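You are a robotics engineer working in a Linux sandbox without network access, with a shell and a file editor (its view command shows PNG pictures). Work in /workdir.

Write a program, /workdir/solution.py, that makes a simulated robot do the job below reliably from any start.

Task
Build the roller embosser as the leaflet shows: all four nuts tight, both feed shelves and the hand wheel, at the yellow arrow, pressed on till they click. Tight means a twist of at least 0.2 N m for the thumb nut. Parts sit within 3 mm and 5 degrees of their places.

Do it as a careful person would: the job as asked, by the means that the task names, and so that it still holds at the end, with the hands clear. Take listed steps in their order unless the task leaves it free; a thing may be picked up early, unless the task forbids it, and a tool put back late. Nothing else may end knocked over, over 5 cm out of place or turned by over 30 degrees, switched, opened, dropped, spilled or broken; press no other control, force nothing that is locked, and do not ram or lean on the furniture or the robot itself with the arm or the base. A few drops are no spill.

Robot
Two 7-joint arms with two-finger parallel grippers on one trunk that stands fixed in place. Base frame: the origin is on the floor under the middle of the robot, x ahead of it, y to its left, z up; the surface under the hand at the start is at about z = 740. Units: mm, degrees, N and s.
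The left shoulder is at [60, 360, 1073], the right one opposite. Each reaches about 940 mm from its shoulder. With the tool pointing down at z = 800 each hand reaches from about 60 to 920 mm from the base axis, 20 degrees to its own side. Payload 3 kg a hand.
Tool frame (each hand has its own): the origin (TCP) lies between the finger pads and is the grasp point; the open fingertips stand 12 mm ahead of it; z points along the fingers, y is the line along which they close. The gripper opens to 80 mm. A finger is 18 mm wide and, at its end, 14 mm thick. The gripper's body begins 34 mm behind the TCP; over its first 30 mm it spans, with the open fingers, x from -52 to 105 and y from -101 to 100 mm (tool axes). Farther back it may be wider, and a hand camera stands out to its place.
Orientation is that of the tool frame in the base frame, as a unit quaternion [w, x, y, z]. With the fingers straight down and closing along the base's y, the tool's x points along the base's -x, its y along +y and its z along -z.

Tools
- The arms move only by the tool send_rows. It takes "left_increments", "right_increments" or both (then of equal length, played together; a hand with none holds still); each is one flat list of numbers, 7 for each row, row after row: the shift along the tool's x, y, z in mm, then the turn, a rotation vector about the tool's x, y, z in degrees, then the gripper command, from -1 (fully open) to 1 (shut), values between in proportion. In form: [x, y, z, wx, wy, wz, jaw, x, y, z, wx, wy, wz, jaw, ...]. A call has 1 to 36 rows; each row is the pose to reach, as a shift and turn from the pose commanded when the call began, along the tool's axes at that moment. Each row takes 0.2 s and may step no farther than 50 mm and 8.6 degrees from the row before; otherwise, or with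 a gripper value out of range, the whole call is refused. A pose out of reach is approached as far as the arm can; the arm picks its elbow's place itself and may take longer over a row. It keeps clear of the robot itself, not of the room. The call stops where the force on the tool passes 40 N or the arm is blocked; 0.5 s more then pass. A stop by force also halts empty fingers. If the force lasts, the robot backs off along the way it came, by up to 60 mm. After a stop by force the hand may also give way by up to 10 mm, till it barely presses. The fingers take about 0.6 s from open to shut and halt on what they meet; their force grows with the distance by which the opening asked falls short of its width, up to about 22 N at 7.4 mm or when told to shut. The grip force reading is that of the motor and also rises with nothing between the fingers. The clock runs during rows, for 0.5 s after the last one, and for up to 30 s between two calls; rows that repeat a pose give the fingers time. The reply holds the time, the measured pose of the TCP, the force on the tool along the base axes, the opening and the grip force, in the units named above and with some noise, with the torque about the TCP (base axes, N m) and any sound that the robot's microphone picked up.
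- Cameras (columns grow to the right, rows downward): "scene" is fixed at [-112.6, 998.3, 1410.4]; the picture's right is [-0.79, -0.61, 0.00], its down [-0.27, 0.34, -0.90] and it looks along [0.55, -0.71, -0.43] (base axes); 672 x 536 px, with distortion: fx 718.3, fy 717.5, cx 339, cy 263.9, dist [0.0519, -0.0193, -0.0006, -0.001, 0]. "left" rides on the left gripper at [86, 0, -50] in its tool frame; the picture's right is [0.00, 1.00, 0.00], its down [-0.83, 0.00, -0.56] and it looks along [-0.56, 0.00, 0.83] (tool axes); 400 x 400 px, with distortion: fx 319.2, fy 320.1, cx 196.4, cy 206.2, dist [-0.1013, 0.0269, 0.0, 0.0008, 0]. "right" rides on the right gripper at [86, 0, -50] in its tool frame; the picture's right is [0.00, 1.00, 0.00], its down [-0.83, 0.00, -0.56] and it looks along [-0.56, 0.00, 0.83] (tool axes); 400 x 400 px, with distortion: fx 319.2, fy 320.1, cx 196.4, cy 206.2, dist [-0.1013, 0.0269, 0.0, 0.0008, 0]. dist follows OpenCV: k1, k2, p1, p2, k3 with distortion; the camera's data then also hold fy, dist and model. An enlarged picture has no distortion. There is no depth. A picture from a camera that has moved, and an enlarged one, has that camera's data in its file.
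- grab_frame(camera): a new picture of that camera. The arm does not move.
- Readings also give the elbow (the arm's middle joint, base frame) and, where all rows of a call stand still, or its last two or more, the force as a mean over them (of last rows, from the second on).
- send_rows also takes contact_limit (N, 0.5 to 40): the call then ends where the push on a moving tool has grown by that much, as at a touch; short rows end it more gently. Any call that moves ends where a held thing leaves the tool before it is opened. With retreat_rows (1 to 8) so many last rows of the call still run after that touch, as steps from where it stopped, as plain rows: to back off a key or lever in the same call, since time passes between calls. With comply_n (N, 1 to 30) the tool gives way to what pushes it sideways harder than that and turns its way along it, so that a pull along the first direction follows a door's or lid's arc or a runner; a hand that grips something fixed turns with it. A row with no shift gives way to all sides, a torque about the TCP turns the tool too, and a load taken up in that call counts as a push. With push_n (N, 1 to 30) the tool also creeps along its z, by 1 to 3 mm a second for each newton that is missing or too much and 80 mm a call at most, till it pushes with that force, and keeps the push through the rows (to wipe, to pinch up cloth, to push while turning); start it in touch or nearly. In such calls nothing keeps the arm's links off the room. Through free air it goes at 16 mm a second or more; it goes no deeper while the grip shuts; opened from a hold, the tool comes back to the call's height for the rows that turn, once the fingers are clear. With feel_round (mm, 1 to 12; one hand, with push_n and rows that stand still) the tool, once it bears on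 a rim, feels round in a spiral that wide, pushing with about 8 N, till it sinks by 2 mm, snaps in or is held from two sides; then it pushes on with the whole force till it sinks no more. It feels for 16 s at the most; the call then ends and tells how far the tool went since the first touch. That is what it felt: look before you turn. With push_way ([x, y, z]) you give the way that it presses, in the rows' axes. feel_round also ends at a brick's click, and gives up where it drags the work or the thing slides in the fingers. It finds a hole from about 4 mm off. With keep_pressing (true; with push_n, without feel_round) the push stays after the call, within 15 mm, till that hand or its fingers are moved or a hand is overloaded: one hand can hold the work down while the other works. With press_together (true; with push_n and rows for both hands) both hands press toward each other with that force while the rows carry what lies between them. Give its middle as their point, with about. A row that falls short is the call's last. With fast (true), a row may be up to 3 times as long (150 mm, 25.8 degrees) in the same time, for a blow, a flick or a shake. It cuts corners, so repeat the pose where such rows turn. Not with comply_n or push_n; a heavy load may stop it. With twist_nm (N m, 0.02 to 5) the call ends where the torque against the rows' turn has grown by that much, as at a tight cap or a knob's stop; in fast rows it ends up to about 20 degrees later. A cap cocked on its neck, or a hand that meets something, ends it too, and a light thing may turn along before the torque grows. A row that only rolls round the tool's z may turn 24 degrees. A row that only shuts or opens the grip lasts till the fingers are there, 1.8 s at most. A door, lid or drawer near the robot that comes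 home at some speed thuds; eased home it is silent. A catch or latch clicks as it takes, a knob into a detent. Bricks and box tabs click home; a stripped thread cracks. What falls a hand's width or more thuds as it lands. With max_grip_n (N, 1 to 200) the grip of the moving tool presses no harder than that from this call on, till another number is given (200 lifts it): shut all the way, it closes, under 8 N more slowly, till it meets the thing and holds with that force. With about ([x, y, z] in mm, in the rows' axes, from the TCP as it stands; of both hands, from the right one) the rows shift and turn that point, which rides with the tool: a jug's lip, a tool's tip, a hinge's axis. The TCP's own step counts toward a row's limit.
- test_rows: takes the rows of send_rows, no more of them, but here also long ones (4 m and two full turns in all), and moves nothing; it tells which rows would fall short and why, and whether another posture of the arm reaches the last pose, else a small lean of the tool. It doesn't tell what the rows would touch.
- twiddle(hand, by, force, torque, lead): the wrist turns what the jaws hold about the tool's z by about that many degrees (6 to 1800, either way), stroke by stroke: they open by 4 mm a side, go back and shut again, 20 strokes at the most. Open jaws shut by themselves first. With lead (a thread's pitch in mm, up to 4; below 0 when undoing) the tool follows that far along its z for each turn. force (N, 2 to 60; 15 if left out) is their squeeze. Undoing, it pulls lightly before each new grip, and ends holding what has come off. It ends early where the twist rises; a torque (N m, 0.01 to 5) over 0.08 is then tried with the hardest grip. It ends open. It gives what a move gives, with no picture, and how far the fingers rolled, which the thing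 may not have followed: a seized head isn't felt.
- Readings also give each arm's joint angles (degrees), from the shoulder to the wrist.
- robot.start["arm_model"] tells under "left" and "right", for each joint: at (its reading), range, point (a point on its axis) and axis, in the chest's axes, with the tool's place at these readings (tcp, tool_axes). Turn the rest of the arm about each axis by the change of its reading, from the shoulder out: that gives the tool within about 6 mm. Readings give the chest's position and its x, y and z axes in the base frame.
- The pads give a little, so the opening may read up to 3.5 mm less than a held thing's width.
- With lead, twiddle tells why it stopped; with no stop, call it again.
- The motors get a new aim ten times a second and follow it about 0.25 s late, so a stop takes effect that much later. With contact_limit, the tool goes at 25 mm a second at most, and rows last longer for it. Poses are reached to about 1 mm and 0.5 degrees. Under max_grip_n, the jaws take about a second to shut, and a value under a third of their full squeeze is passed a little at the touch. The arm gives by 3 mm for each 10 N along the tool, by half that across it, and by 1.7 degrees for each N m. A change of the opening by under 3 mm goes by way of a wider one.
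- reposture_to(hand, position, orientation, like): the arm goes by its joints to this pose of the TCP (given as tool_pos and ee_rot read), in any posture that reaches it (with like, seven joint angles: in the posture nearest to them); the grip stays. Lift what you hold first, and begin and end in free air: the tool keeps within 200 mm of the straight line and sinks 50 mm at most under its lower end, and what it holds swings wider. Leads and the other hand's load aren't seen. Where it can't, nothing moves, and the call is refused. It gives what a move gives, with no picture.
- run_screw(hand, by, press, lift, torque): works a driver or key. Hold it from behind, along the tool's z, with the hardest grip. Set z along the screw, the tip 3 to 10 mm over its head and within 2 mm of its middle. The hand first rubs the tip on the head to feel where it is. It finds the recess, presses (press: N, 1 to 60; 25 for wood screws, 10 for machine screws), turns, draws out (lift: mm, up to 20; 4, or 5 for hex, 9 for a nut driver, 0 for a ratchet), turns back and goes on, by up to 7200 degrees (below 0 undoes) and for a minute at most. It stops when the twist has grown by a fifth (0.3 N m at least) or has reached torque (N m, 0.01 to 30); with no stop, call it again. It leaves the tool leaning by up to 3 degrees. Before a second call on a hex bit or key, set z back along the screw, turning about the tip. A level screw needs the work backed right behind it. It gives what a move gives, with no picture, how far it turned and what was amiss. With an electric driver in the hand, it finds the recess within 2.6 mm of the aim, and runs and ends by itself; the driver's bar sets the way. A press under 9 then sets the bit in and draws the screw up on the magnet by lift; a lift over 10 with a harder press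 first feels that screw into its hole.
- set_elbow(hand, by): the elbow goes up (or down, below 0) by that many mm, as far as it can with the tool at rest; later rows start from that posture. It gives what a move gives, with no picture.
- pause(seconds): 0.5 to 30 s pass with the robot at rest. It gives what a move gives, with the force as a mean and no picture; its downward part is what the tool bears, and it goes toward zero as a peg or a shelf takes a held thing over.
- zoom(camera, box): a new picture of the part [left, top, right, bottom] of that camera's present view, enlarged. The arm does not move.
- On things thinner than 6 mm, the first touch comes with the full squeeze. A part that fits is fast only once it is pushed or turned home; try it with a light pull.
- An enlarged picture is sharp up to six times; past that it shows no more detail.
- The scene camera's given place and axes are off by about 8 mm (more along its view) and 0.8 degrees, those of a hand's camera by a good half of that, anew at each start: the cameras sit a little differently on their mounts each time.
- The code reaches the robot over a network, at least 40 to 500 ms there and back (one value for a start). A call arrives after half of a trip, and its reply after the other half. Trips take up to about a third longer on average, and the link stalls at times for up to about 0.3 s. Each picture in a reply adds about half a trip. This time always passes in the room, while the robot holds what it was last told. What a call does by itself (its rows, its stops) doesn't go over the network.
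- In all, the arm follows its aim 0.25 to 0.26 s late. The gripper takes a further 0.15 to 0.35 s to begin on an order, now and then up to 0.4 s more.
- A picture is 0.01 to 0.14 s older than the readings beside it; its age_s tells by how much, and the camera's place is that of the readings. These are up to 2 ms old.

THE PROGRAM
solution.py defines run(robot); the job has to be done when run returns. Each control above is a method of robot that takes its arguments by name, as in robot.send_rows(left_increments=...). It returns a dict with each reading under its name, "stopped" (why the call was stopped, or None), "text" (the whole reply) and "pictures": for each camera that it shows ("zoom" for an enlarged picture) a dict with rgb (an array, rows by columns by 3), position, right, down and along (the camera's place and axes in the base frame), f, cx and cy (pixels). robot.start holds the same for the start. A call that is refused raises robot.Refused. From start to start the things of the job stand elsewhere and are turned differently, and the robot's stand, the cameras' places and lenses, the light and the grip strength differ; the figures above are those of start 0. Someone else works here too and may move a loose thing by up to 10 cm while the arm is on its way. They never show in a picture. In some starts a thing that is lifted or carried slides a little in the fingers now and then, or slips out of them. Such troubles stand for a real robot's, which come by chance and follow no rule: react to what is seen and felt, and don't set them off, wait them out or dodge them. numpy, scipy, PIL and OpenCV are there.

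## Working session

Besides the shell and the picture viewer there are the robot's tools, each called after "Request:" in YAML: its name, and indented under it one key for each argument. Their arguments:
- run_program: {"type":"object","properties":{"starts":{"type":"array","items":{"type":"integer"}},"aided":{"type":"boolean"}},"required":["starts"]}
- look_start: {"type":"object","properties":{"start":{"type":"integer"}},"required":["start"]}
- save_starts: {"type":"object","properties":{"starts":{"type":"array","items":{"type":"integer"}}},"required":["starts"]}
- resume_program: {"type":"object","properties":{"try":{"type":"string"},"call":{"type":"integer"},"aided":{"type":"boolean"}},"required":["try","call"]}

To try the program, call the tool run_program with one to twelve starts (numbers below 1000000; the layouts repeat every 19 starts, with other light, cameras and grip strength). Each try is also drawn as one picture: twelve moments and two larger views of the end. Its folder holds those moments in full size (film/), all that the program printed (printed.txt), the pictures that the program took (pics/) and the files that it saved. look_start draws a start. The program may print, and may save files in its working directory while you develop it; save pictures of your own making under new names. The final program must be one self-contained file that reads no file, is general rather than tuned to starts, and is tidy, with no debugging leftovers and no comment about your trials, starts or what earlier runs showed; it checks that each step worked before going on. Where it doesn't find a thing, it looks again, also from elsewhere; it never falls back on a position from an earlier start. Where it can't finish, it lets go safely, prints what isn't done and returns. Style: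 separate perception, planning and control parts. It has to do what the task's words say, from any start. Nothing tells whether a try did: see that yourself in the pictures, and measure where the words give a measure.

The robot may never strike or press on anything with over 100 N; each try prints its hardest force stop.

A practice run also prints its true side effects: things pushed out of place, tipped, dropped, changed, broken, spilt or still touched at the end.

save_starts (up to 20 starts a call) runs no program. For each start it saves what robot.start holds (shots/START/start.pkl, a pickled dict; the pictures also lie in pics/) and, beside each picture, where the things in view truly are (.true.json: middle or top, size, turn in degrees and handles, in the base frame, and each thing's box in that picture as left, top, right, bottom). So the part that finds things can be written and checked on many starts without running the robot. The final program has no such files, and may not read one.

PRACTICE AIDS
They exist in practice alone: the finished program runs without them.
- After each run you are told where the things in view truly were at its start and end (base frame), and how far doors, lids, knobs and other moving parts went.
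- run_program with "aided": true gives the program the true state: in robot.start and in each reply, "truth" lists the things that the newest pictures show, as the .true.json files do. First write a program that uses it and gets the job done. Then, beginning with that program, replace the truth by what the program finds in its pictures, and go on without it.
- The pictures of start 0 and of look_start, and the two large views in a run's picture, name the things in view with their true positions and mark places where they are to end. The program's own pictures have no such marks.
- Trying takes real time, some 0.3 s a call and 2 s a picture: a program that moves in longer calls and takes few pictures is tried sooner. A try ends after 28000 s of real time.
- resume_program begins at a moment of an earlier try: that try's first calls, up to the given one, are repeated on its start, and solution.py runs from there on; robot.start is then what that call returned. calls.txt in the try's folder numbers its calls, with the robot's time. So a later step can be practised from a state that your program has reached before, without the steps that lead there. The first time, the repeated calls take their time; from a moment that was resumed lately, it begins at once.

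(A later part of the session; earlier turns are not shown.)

Request:
run_program:
  starts: [0,3,4,8,9,10,13,15]
  aided: true

```text
start 0: the program ran to its end; ended at 1432 s after 872 calls; force stops 0; side effects: none; picture: runs/018_start0/film.png
truly, at the start (base frame, mm): embosser base middle [580.0, -56.0, 800.0], turned -95.0 degrees; black foot block middle [695.0, 396.0, 758.0], turned 147.0 degrees; white bearing block middle [677.0, 197.0, 763.0], turned 25.0 degrees; red pressure block middle [816.0, 287.0, 746.0], turned 2.0 degrees; black foot block middle [610.0, 154.0, 766.0], turned -28.0 degrees; white bearing block middle [611.0, 430.0, 755.0], turned -155.0 degrees; red pressure block middle [622.0, 318.0, 754.0], turned 107.0 degrees; grey rubber roller middle [465.0, -317.0, 767.0], turned -177.0 degrees; pink star roller middle [530.0, -325.0, 767.0], turned -177.0 degrees; bridge plate middle [706.0, -335.0, 762.0], turned 84.0 degrees; cream feed shelf middle [464.0, 359.0, 777.0], turned 142.0 degrees; cream feed shelf middle [430.0, 88.0, 777.0], turned -66.0 degrees; thumb nut middle [748.0, 115.0, 751.0], turned -107.0 degrees; thumb nut middle [747.0, 28.0, 748.0], turned 144.0 degrees; thumb nut middle [621.0, 77.0, 752.0], turned 116.0 degrees; thumb nut middle [522.0, 107.0, 756.0], turned 19.0 degrees
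truly, at the end (base frame, mm): embosser base middle [580.0, -56.0, 800.0], turned -95.0 degrees; black foot block middle [587.0, 24.0, 776.0], turned -95.0 degrees; white bearing block middle [587.0, 24.0, 809.0], turned 85.0 degrees; red pressure block middle [586.0, 24.0, 830.0], turned 86.0 degrees; black foot block middle [573.0, -135.0, 776.0], turned 85.0 degrees; white bearing block middle [574.0, -136.0, 809.0], turned -95.0 degrees; red pressure block middle [574.0, -135.0, 830.0], turned 85.0 degrees; grey rubber roller middle [580.0, -57.0, 788.0], turned 175.0 degrees; pink star roller middle [580.0, -67.0, 819.0], turned 175.0 degrees; bridge plate middle [712.0, -333.0, 762.0], turned 84.0 degrees; cream feed shelf middle [623.0, -59.0, 783.0], turned 85.0 degrees; cream feed shelf middle [537.0, -52.0, 783.0], turned 85.0 degrees; thumb nut middle [748.0, 115.0, 751.0], turned -107.0 degrees; thumb nut middle [747.0, 28.0, 748.0], turned 144.0 degrees; thumb nut middle [621.0, 77.0, 752.0], turned 116.0 degrees; thumb nut middle [522.0, 107.0, 756.0], turned 19.0 degrees
1090 bridge plate: the base doesn't show where it was
1153 bridge plate: it slipped out of the fingers
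1219 bridge plate: the base doesn't show where it was
1273 bridge plate: the base doesn't show where it was
1328 bridge plate: the base doesn't show where it was
1375 bridge plate: the base doesn't show where it was
1424 bridge plate: the base doesn't show where it was
1432 Not finished: bridge plate: it did not work in 12 attempts. Still to fit: 1 x bridge plate, 4 x thumb nut, 1 x hand wheel. | 1432s sim, 1415s real, 124 pics

start 3: the program ran to its end; ended at 595 s after 386 calls; force stops 0; side effects: none; picture: runs/018_start3/film.png
truly, at the start (base frame, mm): embosser base middle [441.0, -209.0, 800.0], turned -90.0 degrees; black foot block middle [494.0, 184.0, 766.0], turned -90.0 degrees; white bearing block middle [301.0, -140.0, 755.0], turned -145.0 degrees; red pressure block middle [665.0, 82.0, 746.0], turned -83.0 degrees; black foot block middle [489.0, 94.0, 766.0], turned -81.0 degrees; white bearing block middle [447.0, -40.0, 763.0], turned 150.0 degrees; red pressure block middle [320.0, 128.0, 754.0], turned 121.0 degrees; grey rubber roller middle [311.0, -461.0, 767.0], turned 180.0 degrees; pink star roller middle [376.0, -472.0, 767.0], turned 180.0 degrees; bridge plate middle [550.0, -485.0, 762.0], turned 80.0 degrees; cream feed shelf middle [302.0, 261.0, 773.0], turned -30.0 degrees; cream feed shelf middle [286.0, 16.0, 781.0], turned 96.0 degrees; thumb nut middle [607.0, -144.0, 748.0], turned 112.0 degrees; thumb nut middle [580.0, -231.0, 748.0], turned 109.0 degrees; thumb nut middle [533.0, -30.0, 756.0], turned -177.0 degrees; thumb nut middle [392.0, -25.0, 756.0], turned 90.0 degrees
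truly, at the end (base frame, mm): embosser base middle [441.0, -209.0, 800.0], turned -90.0 degrees; black foot block middle [441.0, -289.0, 776.0], turned 90.0 degrees; white bearing block middle [301.0, -140.0, 755.0], turned -145.0 degrees; red pressure block middle [665.0, 82.0, 746.0], turned -83.0 degrees; black foot block middle [441.0, -129.0, 776.0], turned 90.0 degrees; white bearing block middle [447.0, -40.0, 763.0], turned 150.0 degrees; red pressure block middle [320.0, 128.0, 754.0], turned 121.0 degrees; grey rubber roller middle [311.0, -461.0, 767.0], turned 180.0 degrees; pink star roller middle [376.0, -472.0, 767.0], turned 180.0 degrees; bridge plate middle [550.0, -485.0, 762.0], turned 80.0 degrees; cream feed shelf middle [302.0, 261.0, 773.0], turned -30.0 degrees; cream feed shelf middle [286.0, 16.0, 781.0], turned 96.0 degrees; thumb nut middle [607.0, -144.0, 748.0], turned 112.0 degrees; thumb nut middle [580.0, -231.0, 748.0], turned 109.0 degrees; thumb nut middle [533.0, -30.0, 756.0], turned -178.0 degrees; thumb nut middle [392.0, -25.0, 756.0], turned 90.0 degrees
475 grey roller: the fingers can't get at it
494 grey roller: the fingers can't get at it
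512 grey roller: the fingers can't get at it
530 grey roller: the fingers can't get at it
549 grey roller: the fingers can't get at it
568 grey roller: the fingers can't get at it
587 grey roller: the fingers can't get at it
595 Not finished: grey roller: it did not work in 12 attempts. Still to fit: 1 x grey roller, 2 x white bearing block, 1 x pink roller, 2 x feed shelf | 595s sim, 790s real, 64 pics

start 4: the program ran to its end; ended at 2223 s after 1359 calls; force stops 0; side effects: none; picture: runs/018_start4/film.png
truly, at the start (base frame, mm): embosser base middle [490.0, -100.0, 800.0], turned -90.0 degrees; black foot block middle [722.0, 293.0, 758.0], turned -78.0 degrees; white bearing block middle [553.0, 344.0, 755.0], turned 2.0 degrees; red pressure block middle [602.0, 238.0, 754.0], turned 97.0 degrees; black foot block middle [637.0, -20.0, 758.0], turned -150.0 degrees; white bearing block middle [392.0, 54.0, 763.0], turned -23.0 degrees; red pressure block middle [460.0, 211.0, 754.0], turned -170.0 degrees; grey rubber roller middle [360.0, -364.0, 767.0], turned 177.0 degrees; pink star roller middle [425.0, -379.0, 767.0], turned 177.0 degrees; bridge plate middle [593.0, -377.0, 762.0], turned -93.0 degrees; cream feed shelf middle [384.0, 375.0, 773.0], turned -18.0 degrees; cream feed shelf middle [362.0, 156.0, 781.0], turned -85.0 degrees; thumb nut middle [689.0, 211.0, 748.0], turned -64.0 degrees; thumb nut middle [620.0, 134.0, 756.0], turned -25.0 degrees; thumb nut middle [579.0, 78.0, 756.0], turned -24.0 degrees; thumb nut middle [442.0, 75.0, 756.0], turned 90.0 degrees
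truly, at the end (base frame, mm): embosser base middle [490.0, -100.0, 800.0], turned -90.0 degrees; black foot block middle [489.0, -181.0, 776.0], turned -90.0 degrees; white bearing block middle [489.0, -180.0, 809.0], turned -90.0 degrees; red pressure block middle [490.0, -19.0, 830.0], turned 90.0 degrees; black foot block middle [491.0, -20.0, 776.0], turned 90.0 degrees; white bearing block middle [490.0, -20.0, 809.0], turned -90.0 degrees; red pressure block middle [489.0, -179.0, 830.0], turned 90.0 degrees; grey rubber roller middle [490.0, -100.0, 788.0], turned 179.0 degrees; pink star roller middle [489.0, -112.0, 819.0], turned 180.0 degrees; bridge plate middle [586.0, -368.0, 762.0], turned -94.0 degrees; cream feed shelf middle [447.0, -100.0, 783.0], turned -90.0 degrees; cream feed shelf middle [533.0, -100.0, 783.0], turned 90.0 degrees; thumb nut middle [689.0, 211.0, 748.0], turned -64.0 degrees; thumb nut middle [620.0, 134.0, 756.0], turned -25.0 degrees; thumb nut middle [579.0, 78.0, 756.0], turned -24.0 degrees; thumb nut middle [442.0, 75.0, 756.0], turned 90.0 degrees
1909 bridge plate: the base doesn't show where it was
1960 bridge plate: the base doesn't show where it was
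2011 bridge plate: the base doesn't show where it was
2062 bridge plate: the base doesn't show where it was
2110 bridge plate: the base doesn't show where it was
2163 bridge plate: the base doesn't show where it was
2216 bridge plate: the base doesn't show where it was
2223 Not finished: bridge plate: it did not work in 12 attempts. Still to fit: 1 x bridge plate, 4 x thumb nut, 1 x hand wheel. | 2223s sim, 2043s real, 192 pics

start 8: the program ran to its end; ended at 1364 s after 907 calls; force stops 0; side effects: none; picture: runs/018_start8/film.png
truly, at the start (base frame, mm): embosser base middle [585.0, 14.0, 800.0], turned -89.0 degrees; black foot block middle [595.0, 249.0, 766.0], turned 79.0 degrees; white bearing block middle [681.0, 452.0, 755.0], turned 120.0 degrees; red pressure block middle [839.0, 331.0, 746.0], turned 80.0 degrees; black foot block middle [720.0, 247.0, 766.0], turned 13.0 degrees; white bearing block middle [730.0, 29.0, 755.0], turned 49.0 degrees; red pressure block middle [815.0, 246.0, 746.0], turned 35.0 degrees; grey rubber roller middle [459.0, -311.0, 767.0], turned -174.0 degrees; pink star roller middle [525.0, -315.0, 767.0], turned -174.0 degrees; bridge plate middle [690.0, -285.0, 762.0], turned -84.0 degrees; cream feed shelf middle [447.0, 386.0, 773.0], turned 28.0 degrees; cream feed shelf middle [583.0, 347.0, 781.0], turned 171.0 degrees; thumb nut middle [698.0, 162.0, 756.0], turned 112.0 degrees; thumb nut middle [648.0, 194.0, 756.0], turned -97.0 degrees; thumb nut middle [568.0, 172.0, 756.0], turned -87.0 degrees; thumb nut middle [504.0, 204.0, 756.0], turned 150.0 degrees
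truly, at the end (base frame, mm): embosser base middle [585.0, 14.0, 800.0], turned -89.0 degrees; black foot block middle [586.0, -67.0, 776.0], turned -89.0 degrees; white bearing block middle [583.0, 93.0, 809.0], turned 91.0 degrees; red pressure block middle [585.0, -66.0, 830.0], turned -89.0 degrees; white bearing block middle [585.0, -66.0, 809.0], turned 91.0 degrees; red pressure block middle [583.0, 94.0, 830.0], turned 91.0 degrees; grey rubber roller middle [585.0, 13.0, 788.0], turned -179.0 degrees; pink star roller middle [584.0, 2.0, 819.0], turned -179.0 degrees; bridge plate middle [700.0, -282.0, 762.0], turned -83.0 degrees; cream feed shelf middle [542.0, 13.0, 783.0], turned -89.0 degrees; cream feed shelf middle [628.0, 14.0, 783.0], turned -89.0 degrees; thumb nut middle [504.0, 204.0, 756.0], turned 150.0 degrees; black hand wheel middle [600.0, -295.0, 775.0], turned -174.0 degrees
1073 bridge plate: the base doesn't show where it was
1117 bridge plate: the base doesn't show where it was
1167 bridge plate: the base doesn't show where it was
1216 bridge plate: the base doesn't show where it was
1262 bridge plate: the base doesn't show where it was
1309 bridge plate: the base doesn't show where it was
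1355 bridge plate: the base doesn't show where it was
1364 Not finished: bridge plate: it did not work in 12 attempts. Still to fit: 1 x bridge plate, 4 x thumb nut, 1 x hand wheel. | 1364s sim, 1411s real, 131 pics

start 9: the program ran to its end; ended at 2053 s after 1379 calls; force stops 0; side effects: none; picture: runs/018_start9/film.png
truly, at the start (base frame, mm): embosser base middle [440.0, 0.0, 800.0], turned -90.0 degrees; black foot block middle [481.0, 357.0, 766.0], turned 140.0 degrees; white bearing block middle [255.0, 401.0, 755.0], turned -173.0 degrees; red pressure block middle [313.0, -43.0, 746.0], turned -12.0 degrees; black foot block middle [440.0, 225.0, 766.0], turned -106.0 degrees; white bearing block middle [588.0, -24.0, 755.0], turned 5.0 degrees; red pressure block middle [345.0, 440.0, 746.0], turned -95.0 degrees; grey rubber roller middle [313.0, -273.0, 767.0], turned 170.0 degrees; pink star roller middle [375.0, -295.0, 767.0], turned 170.0 degrees; bridge plate middle [542.0, -313.0, 762.0], turned -100.0 degrees; cream feed shelf middle [469.0, 441.0, 773.0], turned 5.0 degrees; cream feed shelf middle [280.0, 198.0, 777.0], turned -130.0 degrees; thumb nut middle [554.0, 194.0, 756.0], turned 126.0 degrees; thumb nut middle [476.0, 116.0, 752.0], turned 2.0 degrees; thumb nut middle [448.0, 175.0, 756.0], turned 90.0 degrees; thumb nut middle [324.0, 94.0, 748.0], turned 52.0 degrees
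truly, at the end (base frame, mm): embosser base middle [443.0, -18.0, 800.0], turned -91.0 degrees; black foot block middle [445.0, 62.0, 776.0], turned -91.0 degrees; white bearing block middle [445.0, 62.0, 809.0], turned -91.0 degrees; red pressure block middle [442.0, -99.0, 830.0], turned 89.0 degrees; black foot block middle [443.0, -99.0, 776.0], turned -91.0 degrees; white bearing block middle [442.0, -98.0, 809.0], turned -91.0 degrees; red pressure block middle [444.0, 61.0, 830.0], turned -91.0 degrees; grey rubber roller middle [444.0, -19.0, 788.0], turned 179.0 degrees; pink star roller middle [443.0, -30.0, 819.0], turned 179.0 degrees; bridge plate middle [537.0, -303.0, 762.0], turned -101.0 degrees; cream feed shelf middle [486.0, -19.0, 783.0], turned -91.0 degrees; cream feed shelf middle [400.0, -18.0, 783.0], turned 89.0 degrees; thumb nut middle [554.0, 194.0, 756.0], turned 126.0 degrees; thumb nut middle [476.0, 116.0, 752.0], turned 2.0 degrees; thumb nut middle [448.0, 175.0, 756.0], turned 90.0 degrees; thumb nut middle [324.0, 94.0, 748.0], turned 52.0 degrees
1746 bridge plate: the base doesn't show where it was
1793 bridge plate: the base doesn't show where it was
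1839 bridge plate: the base doesn't show where it was
1894 bridge plate: the base doesn't show where it was
1941 bridge plate: the base doesn't show where it was
1994 bridge plate: the base doesn't show where it was
2046 bridge plate: the base doesn't show where it was
2053 Not finished: bridge plate: it did not work in 12 attempts. Still to fit: 1 x bridge plate, 4 x thumb nut, 1 x hand wheel. | 2053s sim, 1839s real, 179 pics

start 10: the program ran to its end; ended at 1529 s after 963 calls; force stops 0; side effects: none; picture: runs/018_start10/film.png
truly, at the start (base frame, mm): embosser base middle [493.0, -110.0, 800.0], turned 158.0 degrees; black foot block middle [670.0, -114.0, 758.0], turned -9.0 degrees; white bearing block middle [725.0, 171.0, 759.0], turned 84.0 degrees; red pressure block middle [510.0, 367.0, 746.0], turned -122.0 degrees; black foot block middle [710.0, 311.0, 758.0], turned 93.0 degrees; white bearing block middle [594.0, 251.0, 763.0], turned -114.0 degrees; red pressure block middle [414.0, 183.0, 754.0], turned -105.0 degrees; grey rubber roller middle [407.0, -369.0, 767.0], turned 175.0 degrees; pink star roller middle [471.0, -386.0, 767.0], turned 175.0 degrees; bridge plate middle [648.0, -430.0, 762.0], turned -109.0 degrees; cream feed shelf middle [394.0, 283.0, 777.0], turned -118.0 degrees; cream feed shelf middle [400.0, 83.0, 777.0], turned -149.0 degrees; thumb nut middle [650.0, 140.0, 756.0], turned 120.0 degrees; thumb nut middle [631.0, 27.0, 751.0], turned -177.0 degrees; thumb nut middle [548.0, 75.0, 756.0], turned 90.0 degrees; thumb nut middle [503.0, 50.0, 756.0], turned 43.0 degrees
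truly, at the end (base frame, mm): embosser base middle [493.0, -110.0, 800.0], turned 158.0 degrees; black foot block middle [419.0, -79.0, 776.0], turned 158.0 degrees; white bearing block middle [566.0, -140.0, 809.0], turned -22.0 degrees; red pressure block middle [419.0, -79.0, 830.0], turned 158.0 degrees; black foot block middle [567.0, -139.0, 776.0], turned -22.0 degrees; white bearing block middle [418.0, -79.0, 809.0], turned 158.0 degrees; red pressure block middle [567.0, -140.0, 830.0], turned 158.0 degrees; grey rubber roller middle [494.0, -110.0, 788.0], turned -112.0 degrees; pink star roller middle [481.0, -105.0, 819.0], turned 68.0 degrees; bridge plate middle [645.0, -428.0, 762.0], turned -108.0 degrees; cream feed shelf middle [476.0, -150.0, 783.0], turned 158.0 degrees; cream feed shelf middle [509.0, -70.0, 783.0], turned 157.0 degrees; thumb nut middle [650.0, 140.0, 756.0], turned 120.0 degrees; thumb nut middle [630.0, 27.0, 751.0], turned -176.0 degrees; thumb nut middle [548.0, 75.0, 756.0], turned 90.0 degrees; thumb nut middle [503.0, 50.0, 756.0], turned 43.0 degrees
1235 bridge plate: the base doesn't show where it was
1283 bridge plate: the base doesn't show where it was
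1330 bridge plate: the base doesn't show where it was
1381 bridge plate: the base doesn't show where it was
1429 bridge plate: the base doesn't show where it was
1476 bridge plate: the base doesn't show where it was
1522 bridge plate: the base doesn't show where it was
1529 Not finished: bridge plate: it did not work in 12 attempts. Still to fit: 1 x bridge plate, 4 x thumb nut, 1 x hand wheel. | 1529s sim, 1440s real, 134 pics

start 13: the program ran to its end; ended at 1674 s after 1039 calls; force stops 0; side effects: none; picture: runs/018_start13/film.png
truly, at the start (base frame, mm): embosser base middle [550.0, -147.0, 800.0], turned 76.0 degrees; black foot block middle [804.0, 165.0, 764.0], turned 57.0 degrees; white bearing block middle [532.0, 307.0, 755.0], turned -156.0 degrees; red pressure block middle [687.0, 33.0, 754.0], turned -90.0 degrees; black foot block middle [673.0, 124.0, 766.0], turned -137.0 degrees; white bearing block middle [767.0, 265.0, 755.0], turned -126.0 degrees; red pressure block middle [658.0, 287.0, 746.0], turned -65.0 degrees; grey rubber roller middle [521.0, -478.0, 767.0], turned -171.0 degrees; pink star roller middle [587.0, -479.0, 767.0], turned -171.0 degrees; bridge plate middle [767.0, -424.0, 762.0], turned 94.0 degrees; cream feed shelf middle [513.0, 90.0, 777.0], turned 13.0 degrees; cream feed shelf middle [756.0, -205.0, 773.0], turned -91.0 degrees; thumb nut middle [799.0, 59.0, 751.0], turned 36.0 degrees; thumb nut middle [700.0, -114.0, 748.0], turned 125.0 degrees; thumb nut middle [611.0, 69.0, 756.0], turned 161.0 degrees; thumb nut middle [592.0, 25.0, 756.0], turned 90.0 degrees
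truly, at the end (base frame, mm): embosser base middle [550.0, -147.0, 800.0], turned 76.0 degrees; black foot block middle [530.0, -224.0, 776.0], turned -104.0 degrees; white bearing block middle [529.0, -225.0, 809.0], turned -105.0 degrees; red pressure block middle [569.0, -70.0, 830.0], turned -105.0 degrees; black foot block middle [570.0, -69.0, 776.0], turned -104.0 degrees; white bearing block middle [570.0, -69.0, 809.0], turned -104.0 degrees; red pressure block middle [530.0, -224.0, 830.0], turned -105.0 degrees; grey rubber roller middle [550.0, -147.0, 788.0], turned 166.0 degrees; pink star roller middle [553.0, -136.0, 819.0], turned -15.0 degrees; bridge plate middle [680.0, -292.0, 760.0], turned 87.0 degrees; cream feed shelf middle [592.0, -158.0, 783.0], turned 76.0 degrees; cream feed shelf middle [508.0, -136.0, 783.0], turned 76.0 degrees; thumb nut middle [799.0, 59.0, 751.0], turned 36.0 degrees; thumb nut middle [700.0, -114.0, 748.0], turned 125.0 degrees; thumb nut middle [611.0, 69.0, 756.0], turned 161.0 degrees; thumb nut middle [592.0, 25.0, 756.0], turned 90.0 degrees
1333 bridge plate: the base doesn't show where it was
1389 bridge plate: it slipped out of the fingers
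1458 bridge plate: the base doesn't show where it was
1507 bridge plate: the base doesn't show where it was
1561 bridge plate: the base doesn't show where it was
1615 bridge plate: the base doesn't show where it was
1667 bridge plate: the base doesn't show where it was
1674 Not finished: bridge plate: it did not work in 12 attempts. Still to fit: 1 x bridge plate, 4 x thumb nut, 1 x hand wheel. | 1674s sim, 1594s real, 135 pics

start 15: the program ran to its end; ended at 392 s after 301 calls; force stops 0; side effects: none; picture: runs/018_start15/film.png
truly, at the start (base frame, mm): embosser base middle [557.0, -76.0, 800.0], turned -177.0 degrees; black foot block middle [748.0, 223.0, 766.0], turned 150.0 degrees; white bearing block middle [834.0, 190.0, 755.0], turned -24.0 degrees; red pressure block middle [791.0, 384.0, 746.0], turned 139.0 degrees; black foot block middle [654.0, 205.0, 766.0], turned -91.0 degrees; white bearing block middle [544.0, 250.0, 763.0], turned -6.0 degrees; red pressure block middle [469.0, 200.0, 750.0], turned -175.0 degrees; grey rubber roller middle [509.0, -371.0, 767.0], turned -173.0 degrees; pink star roller middle [575.0, -374.0, 767.0], turned -173.0 degrees; bridge plate middle [740.0, -344.0, 762.0], turned -83.0 degrees; cream feed shelf middle [513.0, 372.0, 777.0], turned -40.0 degrees; cream feed shelf middle [504.0, 85.0, 777.0], turned -74.0 degrees; thumb nut middle [754.0, 77.0, 752.0], turned -64.0 degrees; thumb nut middle [707.0, 151.0, 756.0], turned -115.0 degrees; thumb nut middle [648.0, 125.0, 756.0], turned 90.0 degrees; thumb nut middle [592.0, 125.0, 756.0], turned 90.0 degrees
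truly, at the end (base frame, mm): embosser base middle [557.0, -76.0, 800.0], turned -177.0 degrees; black foot block middle [748.0, 223.0, 766.0], turned 150.0 degrees; white bearing block middle [834.0, 190.0, 755.0], turned -24.0 degrees; red pressure block middle [791.0, 384.0, 746.0], turned 139.0 degrees; black foot block middle [654.0, 205.0, 766.0], turned -91.0 degrees; white bearing block middle [544.0, 250.0, 763.0], turned -6.0 degrees; red pressure block middle [469.0, 200.0, 750.0], turned -175.0 degrees; grey rubber roller middle [509.0, -371.0, 767.0], turned -173.0 degrees; pink star roller middle [575.0, -374.0, 767.0], turned -173.0 degrees; bridge plate middle [740.0, -344.0, 762.0], turned -83.0 degrees; cream feed shelf middle [513.0, 372.0, 777.0], turned -40.0 degrees; cream feed shelf middle [504.0, 85.0, 777.0], turned -74.0 degrees; thumb nut middle [754.0, 77.0, 752.0], turned -64.0 degrees; thumb nut middle [707.0, 151.0, 756.0], turned -115.0 degrees; thumb nut middle [648.0, 125.0, 756.0], turned 90.0 degrees; thumb nut middle [592.0, 125.0, 756.0], turned 90.0 degrees
392 Not finished: the base was not found. Still to fit: 2 x black foot block, 1 x grey roller, 2 x white bearing block, 1 x pink roller, 2 x feed shel | 392s sim, 428s real, 63 pics
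```

```bash
cd /workdir; ls; wc -l src/*
```

```text
dev.sh
exp
mk.sh
pics
runs
shots
solution.py
src
start0
tmp
   203 src/a_geometry.py
   181 src/b_parts.py
   395 src/c_vision.py
   279 src/d_finding.py
   396 src/e_planning.py
   158 src/f_control.py
   500 src/g_job.py
    87 src/z_debug.py
  2199 total
```

```bash
cd /workdir; cat src/a_geometry.py src/b_parts.py
```

```text
import contextlib
import functools
import itertools
import re

import cv2
import numpy as np
from scipy.linalg import block_diag
from scipy.spatial import ConvexHull
from scipy.spatial.transform import Rotation

# ======================================================================
# Geometry: rigid poses as 4 x 4 matrices, convex solids, edge models
# ======================================================================

EX, EY, EZ = np.eye(3)


def unit(v):
    v = np.asarray(v, float)
    return v / np.maximum(np.linalg.norm(v, axis=-1, keepdims=True), 1e-12)


def turn(axis, degrees):
    return Rotation.from_rotvec(unit(axis) * np.radians(degrees)).as_matrix()


def rotvec(R):
    return Rotation.from_matrix(R).as_rotvec(degrees=True)


def pose(p=(0, 0, 0), R=None):
    T = np.eye(4)
    T[:3, 3] = p
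    if R is not None:
        T[:3, :3] = R
    return T


def inverse(T):
    return pose(-T[:3, :3].T @ T[:3, 3], T[:3, :3].T)


def apply(T, points):
    return np.asarray(points, float) @ T[:3, :3].T + T[:3, 3]


def shifted(T, d):
    return pose(T[:3, 3] + d, T[:3, :3])


def nudged(T, x):
    """T shifted by x[:3] (mm) and turned about its own origin by x[3:] (radians)."""
    return pose(T[:3, 3] + x[:3], Rotation.from_rotvec(x[3:]).as_matrix() @ T[:3, :3])


def offset(A, B):
    """The six numbers by which A is nudged to give B."""
    return np.r_[B[:3, 3] - A[:3, 3], np.radians(rotvec(B[:3, :3] @ A[:3, :3].T))]


def gap(A, B):
    """Distance (mm) and angle (degrees) between two poses."""
    x = offset(A, B)
    return np.linalg.norm(x[:3]), np.degrees(np.linalg.norm(x[3:]))


def between(A, B, share):
    return nudged(A, offset(A, B) * share)


def dot(a, b):
    return (a * b).sum(-1)


def angle(a, b):
    return np.degrees(np.arccos(np.clip(dot(unit(a), unit(b)), -1, 1)))


def swing(a, b):
    """The smallest rotation that takes direction a to direction b."""
    axis = np.cross(a, b)
    if np.linalg.norm(axis) < 1e-9:
        axis = np.cross(a, EX if abs(unit(a)[0]) < 0.9 else EY)
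    return turn(axis, angle(a, b))


def heading(v):
    return np.degrees(np.arctan2(v[1], v[0]))


class Solid:
    """A convex body: corner points, and faces as normals . p <= limits."""

    def __init__(self, corners, normals):
        self.corners = np.asarray(corners, float)
        self.normals = np.asarray(normals, float)
        self.limits = (self.corners @ self.normals.T).max(0)
        self.middle = self.corners.mean(0)
        self.radius = np.linalg.norm(self.corners - self.middle, axis=1).max()

    def moved(self, T):
        return Solid(apply(T, self.corners), self.normals @ T[:3, :3].T)

    def distance(self, points):
        """A lower bound of the distance from the body, negative inside."""
        return (points @ self.normals.T - self.limits).max(-1)

    def hides(self, eye, points, skin=0.25):
        room = self.limits - skin - self.normals @ eye
        slope = (points - eye) @ self.normals.T
        t = room / np.where(np.abs(slope) < 1e-9, 1e-9, slope)
        enter = np.where(slope < 0, t, 0).max(1)
        leave = np.where(slope >= 0, t, 1).min(1)
        return enter < np.minimum(leave, 1)


def box(x, y, z):
    return Solid(list(itertools.product(x, y, z)), np.vstack([np.eye(3), -np.eye(3)]))


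def ring(centre, axis, radius, sides, phase=0.0):
    a = np.radians(phase + np.arange(sides) * 360 / sides)
    u = unit(np.cross(np.cross(axis, np.roll(axis, 1)), axis))
    v = np.cross(axis, u)
    return np.asarray(centre, float) + radius * (np.outer(np.cos(a), u) + np.outer(np.sin(a), v))


def prism(centre, axis, radius, span, sides=16):
    corners = np.vstack([ring(centre + axis * s, axis, radius, sides) for s in span])
    return Solid(corners, np.vstack([ring((0, 0, 0), axis, 1, sides, 180 / sides), axis, -axis]))


class Shape:
    """A part as convex solids plus the edges that show in a picture."""

    def __init__(self, pitch):
        self.pitch = pitch
        self.solids, self.tubes = [], []
        self.points, self.tangents = np.zeros((0, 3)), np.zeros((0, 3))

    def _add(self, points, tangents):
        self.points = np.vstack([self.points, points])
        self.tangents = np.vstack([self.tangents, np.broadcast_to(unit(tangents), points.shape)])

    def line(self, a, b):
        a, b = np.asarray(a, float), np.asarray(b, float)
        n = max(1, int(round(np.linalg.norm(b - a) / self.pitch)))
        self._add(a + np.outer((np.arange(n) + 0.5) / n, b - a), b - a)

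    def outline(self, corners, closed=True):
        for i in range(len(corners) - (not closed)):
            self.line(corners[i], corners[(i + 1) % len(corners)])

    def circle(self, centre, axis, radius):
        points = ring(centre, axis, radius, max(16, int(round(6.28 * radius / self.pitch))))
        self._add(points, np.cross(axis, points - centre))

    def block(self, x, y, z):
        solid = box(x, y, z)
        self.solids.append(solid)
        for a, b in itertools.combinations(solid.corners, 2):
            if np.count_nonzero(a - b) == 1:
                self.line(a, b)

    def cylinder(self, centre, axis, radius, span, rims=(0, 1)):
        centre = np.asarray(centre, float)
        self.solids.append(prism(centre, axis, radius, span))
        n = max(2, int(round((span[1] - span[0]) / self.pitch)))
        along = span[0] + (np.arange(n) + 0.5) / n * (span[1] - span[0])
        self.tubes.append((centre + np.outer(along, axis), axis, radius))
        for end in rims:
            self.circle(centre + axis * span[end], axis, radius)

    def edges(self, eye):
        """Edge points and tangents, with the outlines of cylinders as seen from eye."""
        points, tangents = [self.points], [self.tangents]
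        for spine, axis, radius in self.tubes:
            out = eye - spine[0]
            out = out - axis * (out @ axis)
            c = min(radius / max(np.linalg.norm(out), 1e-9), 1.0)
            for side in (1, -1):
                rim = unit(out) * c + side * np.cross(axis, unit(out)) * np.sqrt(1 - c * c)
                points.append(spine + radius * rim)
                tangents.append(np.broadcast_to(axis, spine.shape))
        return np.vstack(points), np.vstack(tangents)

    def cloud(self):
        """Points on all edges and along the cylinders, for clearance checks."""
        sides = [spine + r * way for spine, axis, r in self.tubes for way in ring((0, 0, 0), axis, 1, 8)]
        return np.vstack([self.points, *sides, *(s.corners for s in self.solids)])

    def distance(self, points):
        """A lower bound of how near the nearest of the points comes to the shape."""
        return min(solid.distance(points).min() for solid in self.solids)

    def visible_edges(self, eye):
        points, tangents = self.edges(eye)
        seen = np.ones(len(points), bool)
        for solid in self.solids:
            seen[seen] = ~solid.hides(eye, points[seen])
        return points[seen], tangents[seen]
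from a_geometry import *  # module

# ======================================================================
# The kit and the hand (mm). The base's frame has its origin under the
# middle of the plate and its x along the yellow arrow.
# ======================================================================

TABLE_Z = 740.0
BOARD_THICKNESS = 8.0
POSTS = [(x, y) for x in (80, -80) for y in (26, -26)]
POST_TOP = 121.0
ORIGIN = np.zeros(3)
PLATE_TOP = 17.5
ARROW = np.array([(66, -46, 18.1), (66, -68.2, 18.1), (94.3, -57.1, 18.1)])


def base_shape():
    s = Shape(3.0)
    s.block((-100, 100), (-75, 75), (1.3, PLATE_TOP))
    for x, y in POSTS:
        a, b = np.sign(x), np.sign(y)
        s.outline([(a * u, b * v, PLATE_TOP) for u, v in ((42, 22), (50, 22), (50, 64), (42, 64))])
        s.cylinder((x, y, 0), EZ, 3.9, (PLATE_TOP, POST_TOP - 4), rims=())
        s.circle(np.array((x, y, POST_TOP - 0.2)), EZ, 2.95)
    s.outline(ARROW)
    return s


def block_shape(height, notched):
    s, h = Shape(2.0), height / 2
    for y in (26, -26):
        s.circle(np.array((0, y, h)), EZ, 4.9)
        s.circle(np.array((0, y, -h)), EZ, 4.9)
    if not notched:
        s.block((-10, 10), (-37, 37), (-h, h))
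        return s
    s.solids += [box((-10, 10), (-37, 37), (-h, h - 10.3)),
                 box((-10, 10), (5.4, 37), (-h, h)), box((-10, 10), (-37, -5.4), (-h, h))]
    side = [(37, -h), (37, h), (7, h), (5.4, h - 1.6), (5.4, h - 4.9), (4.7, h - 7.6), (2.7, h - 9.6)]
    side += [(0, h - 10.3)] + [(-y, z) for y, z in side[::-1]]
    for x in (10, -10):
        s.outline([(x, y, z) for y, z in side])
    for y, z in side[:3] + side[-3:]:
        s.line((-10, y, z), (10, y, z))
    return s


def roller_shape(long_end):
    s = Shape(3.0)
    s.cylinder(ORIGIN, EX, 15, (-68, 68))
    s.cylinder(ORIGIN, EX, 5, (68, long_end), rims=(1,))
    s.cylinder(ORIGIN, EX, 5, (-91.5, -68), rims=(0,))
    return s


def shelf_shape():
    s = Shape(2.5)
    s.block((-48.9, 48.9), (-24.9, 24.9), (17.8, 20.9))
    for x in ((43.1, 48.9), (-48.9, -43.1)):
        s.block(x, (-24.9, 24.9), (20.9, 32.8))
        s.block(x, (-19.8, 19.8), (-33, 17.8))
    return s


def bridge_shape():
    s = Shape(3.0)
    s.block((-92, 92), (-37, 37), (-4, 4))
    s.block((-34.7, 34.7), (-6.5, 6.5), (4, 23.7))
    for x, y in POSTS:
        s.circle(np.array((x, y, 4)), EZ, 4.85)
        s.circle(np.array((x, y, -4)), EZ, 4.85)
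    return s


def nut_shape():
    s = Shape(1.5)
    s.solids.append(prism(ORIGIN, EZ, 13, (-4, 8), 12))
    s.cylinder(ORIGIN, EZ, 12.8, (-4, 8))
    s.solids.pop()
    s.cylinder(ORIGIN, EZ, 8, (-8, -4), rims=(0,))
    s.circle(EZ * 8, EZ, 4.3)
    s.circle(EZ * -8, EZ, 4.3)
    return s


def wheel_shape():
    s = Shape(2.0)
    s.cylinder(ORIGIN, EX, 27, (-9, 9))
    s.circle(EX * 9.1, EX, 14)
    s.circle(EX * -9, EX, 5.3)
    return s


def board_shape():
    s = Shape(8.0)
    s.block((-155, 155), (-125, 125), (-4, 4))
    return s


def leaflet_shape(lengthwise=True):
    """A card that leans back by 30 degrees from its front edge, with the room under it."""
    s, w = Shape(8.0), 208
    for x, z in ((0, 4), (47.5, 86.3), (152, 267)) if lengthwise else ():
        s.line((x, w, z), (x, -w, z))
    for y in (w, -w):
        s.outline([(191, y, 2), (0, y, 3), (152, y, 267)], closed=False)
    corners = [(x, y, z) for y in (w, -w) for x, z in ((-2.3, 0), (191, 0), (191, 267), (152, 267))]
    s.solids.append(Solid(corners, [EX, -EX, EY, -EY, EZ, -EZ, turn(EY, 30) @ -EX]))
    return s


SHAPES = {
    "base": base_shape(),
    "black": block_shape(36, True),
    "white": block_shape(30, True),
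    "red": block_shape(12, False),
    "grey": roller_shape(91.5),
    "pink": roller_shape(113.5),
    "shelf": shelf_shape(),
    "bridge": bridge_shape(),
    "nut": nut_shape(),
    "wheel": wheel_shape(),
    "board": board_shape(),
    "leaflet": leaflet_shape(),
}
LEAFLET_ENDS = leaflet_shape(lengthwise=False)
KIT = {"black": 2, "grey": 1, "white": 2, "pink": 1, "shelf": 2, "red": 2, "bridge": 1, "nut": 4, "wheel": 1}

# The ways a thing can lie: the axis of its own that points up, and the turn
# about the vertical after which it looks the same. The usual way comes first.
BLOCK_RESTS = [(EZ, 180), (EX, 360), (-EZ, 180), (EY, 360)]
RESTS = {
    "base": [(EZ, 360)],
    "board": [(EZ, 180)],
    "leaflet": [(EZ, 360)],
    "black": BLOCK_RESTS,
    "white": BLOCK_RESTS,
    "red": [(EZ, 180), (EX, 180), (unit((1, 0, 1.5)), 360)],
    "grey": [(EZ, 180)],
    "pink": [(EZ, 360)],
    "shelf": [(EZ, 180), (EY, 360), (-EZ, 180), (EX, 360)],
    "bridge": [(EZ, 180), (EY, 360), (unit((0, 0.67, -1)), 360)],
    "nut": [(EZ, 1), (EX, 360), (unit((1, 0, 0.9)), 360), (-EZ, 1), (unit((1, 0, -0.9)), 360)],
    "wheel": [(EZ, 360), (EX, 1), (-EX, 1)],
}


# Where each part ends, in the base's frame.
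SEATS = {
    "black": [(80, 0, 35.8), (-80, 0, 35.8)],
    "grey": [(0, 0, 48.3)],
    "white": [(80, 0, 68.8), (-80, 0, 68.8)],
    "pink": [(0, 0, 78.8)],
    "shelf": [(0, 43, 43), (0, -43, 43)],
    "red": [(80, 0, 89.8), (-80, 0, 89.8)],
    "bridge": [(0, 0, 99.8)],
    "nut": [(x, y, 111.8) for x, y in POSTS],
    "wheel": [(107, 0, 78.8)],
}
MOUNT = pose((86, 0, -50), np.column_stack([EY, unit((-0.8268, 0, -0.5625)), unit((-0.5625, 0, 0.8268))]))


@functools.cache
def hand_shape(opening):
    """The gripper, its camera and the wrist, in the tool frame."""
    s, w = Shape(4.0), opening / 2
    for side in (1, -1):
        s.block((-9.5, 9.5), sorted((side * w, side * (w + 15))), (-9, 12))
        s.block((-10, 10), sorted((side * (w + 7), side * (w + 21))), (-18, -9))
        s.block((-11, 11), sorted((side * (w + 10), side * (w + 27))), (-35, -18))
    s.pitch = 8.0
    s.block((-21, 21), (-103, 103), (-75, -35))
    s.block((-32, 32), (-106, 106), (-130, -75))
    s.block((-52, -21), (-16, 16), (-86, -47))
    s.block((76, 105), (-15, 15), (-86, -50))
    s.block((105, 112), (-15, 15), (-80, -60))
    s.block((30, 76), (-6, 6), (-102, -72))
    s.pitch = 16.0
    s.block((-80, 80), (-80, 80), (-160, -112))
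    s.block((-50, 50), (-50, 50), (-260, -160))
    return s
```

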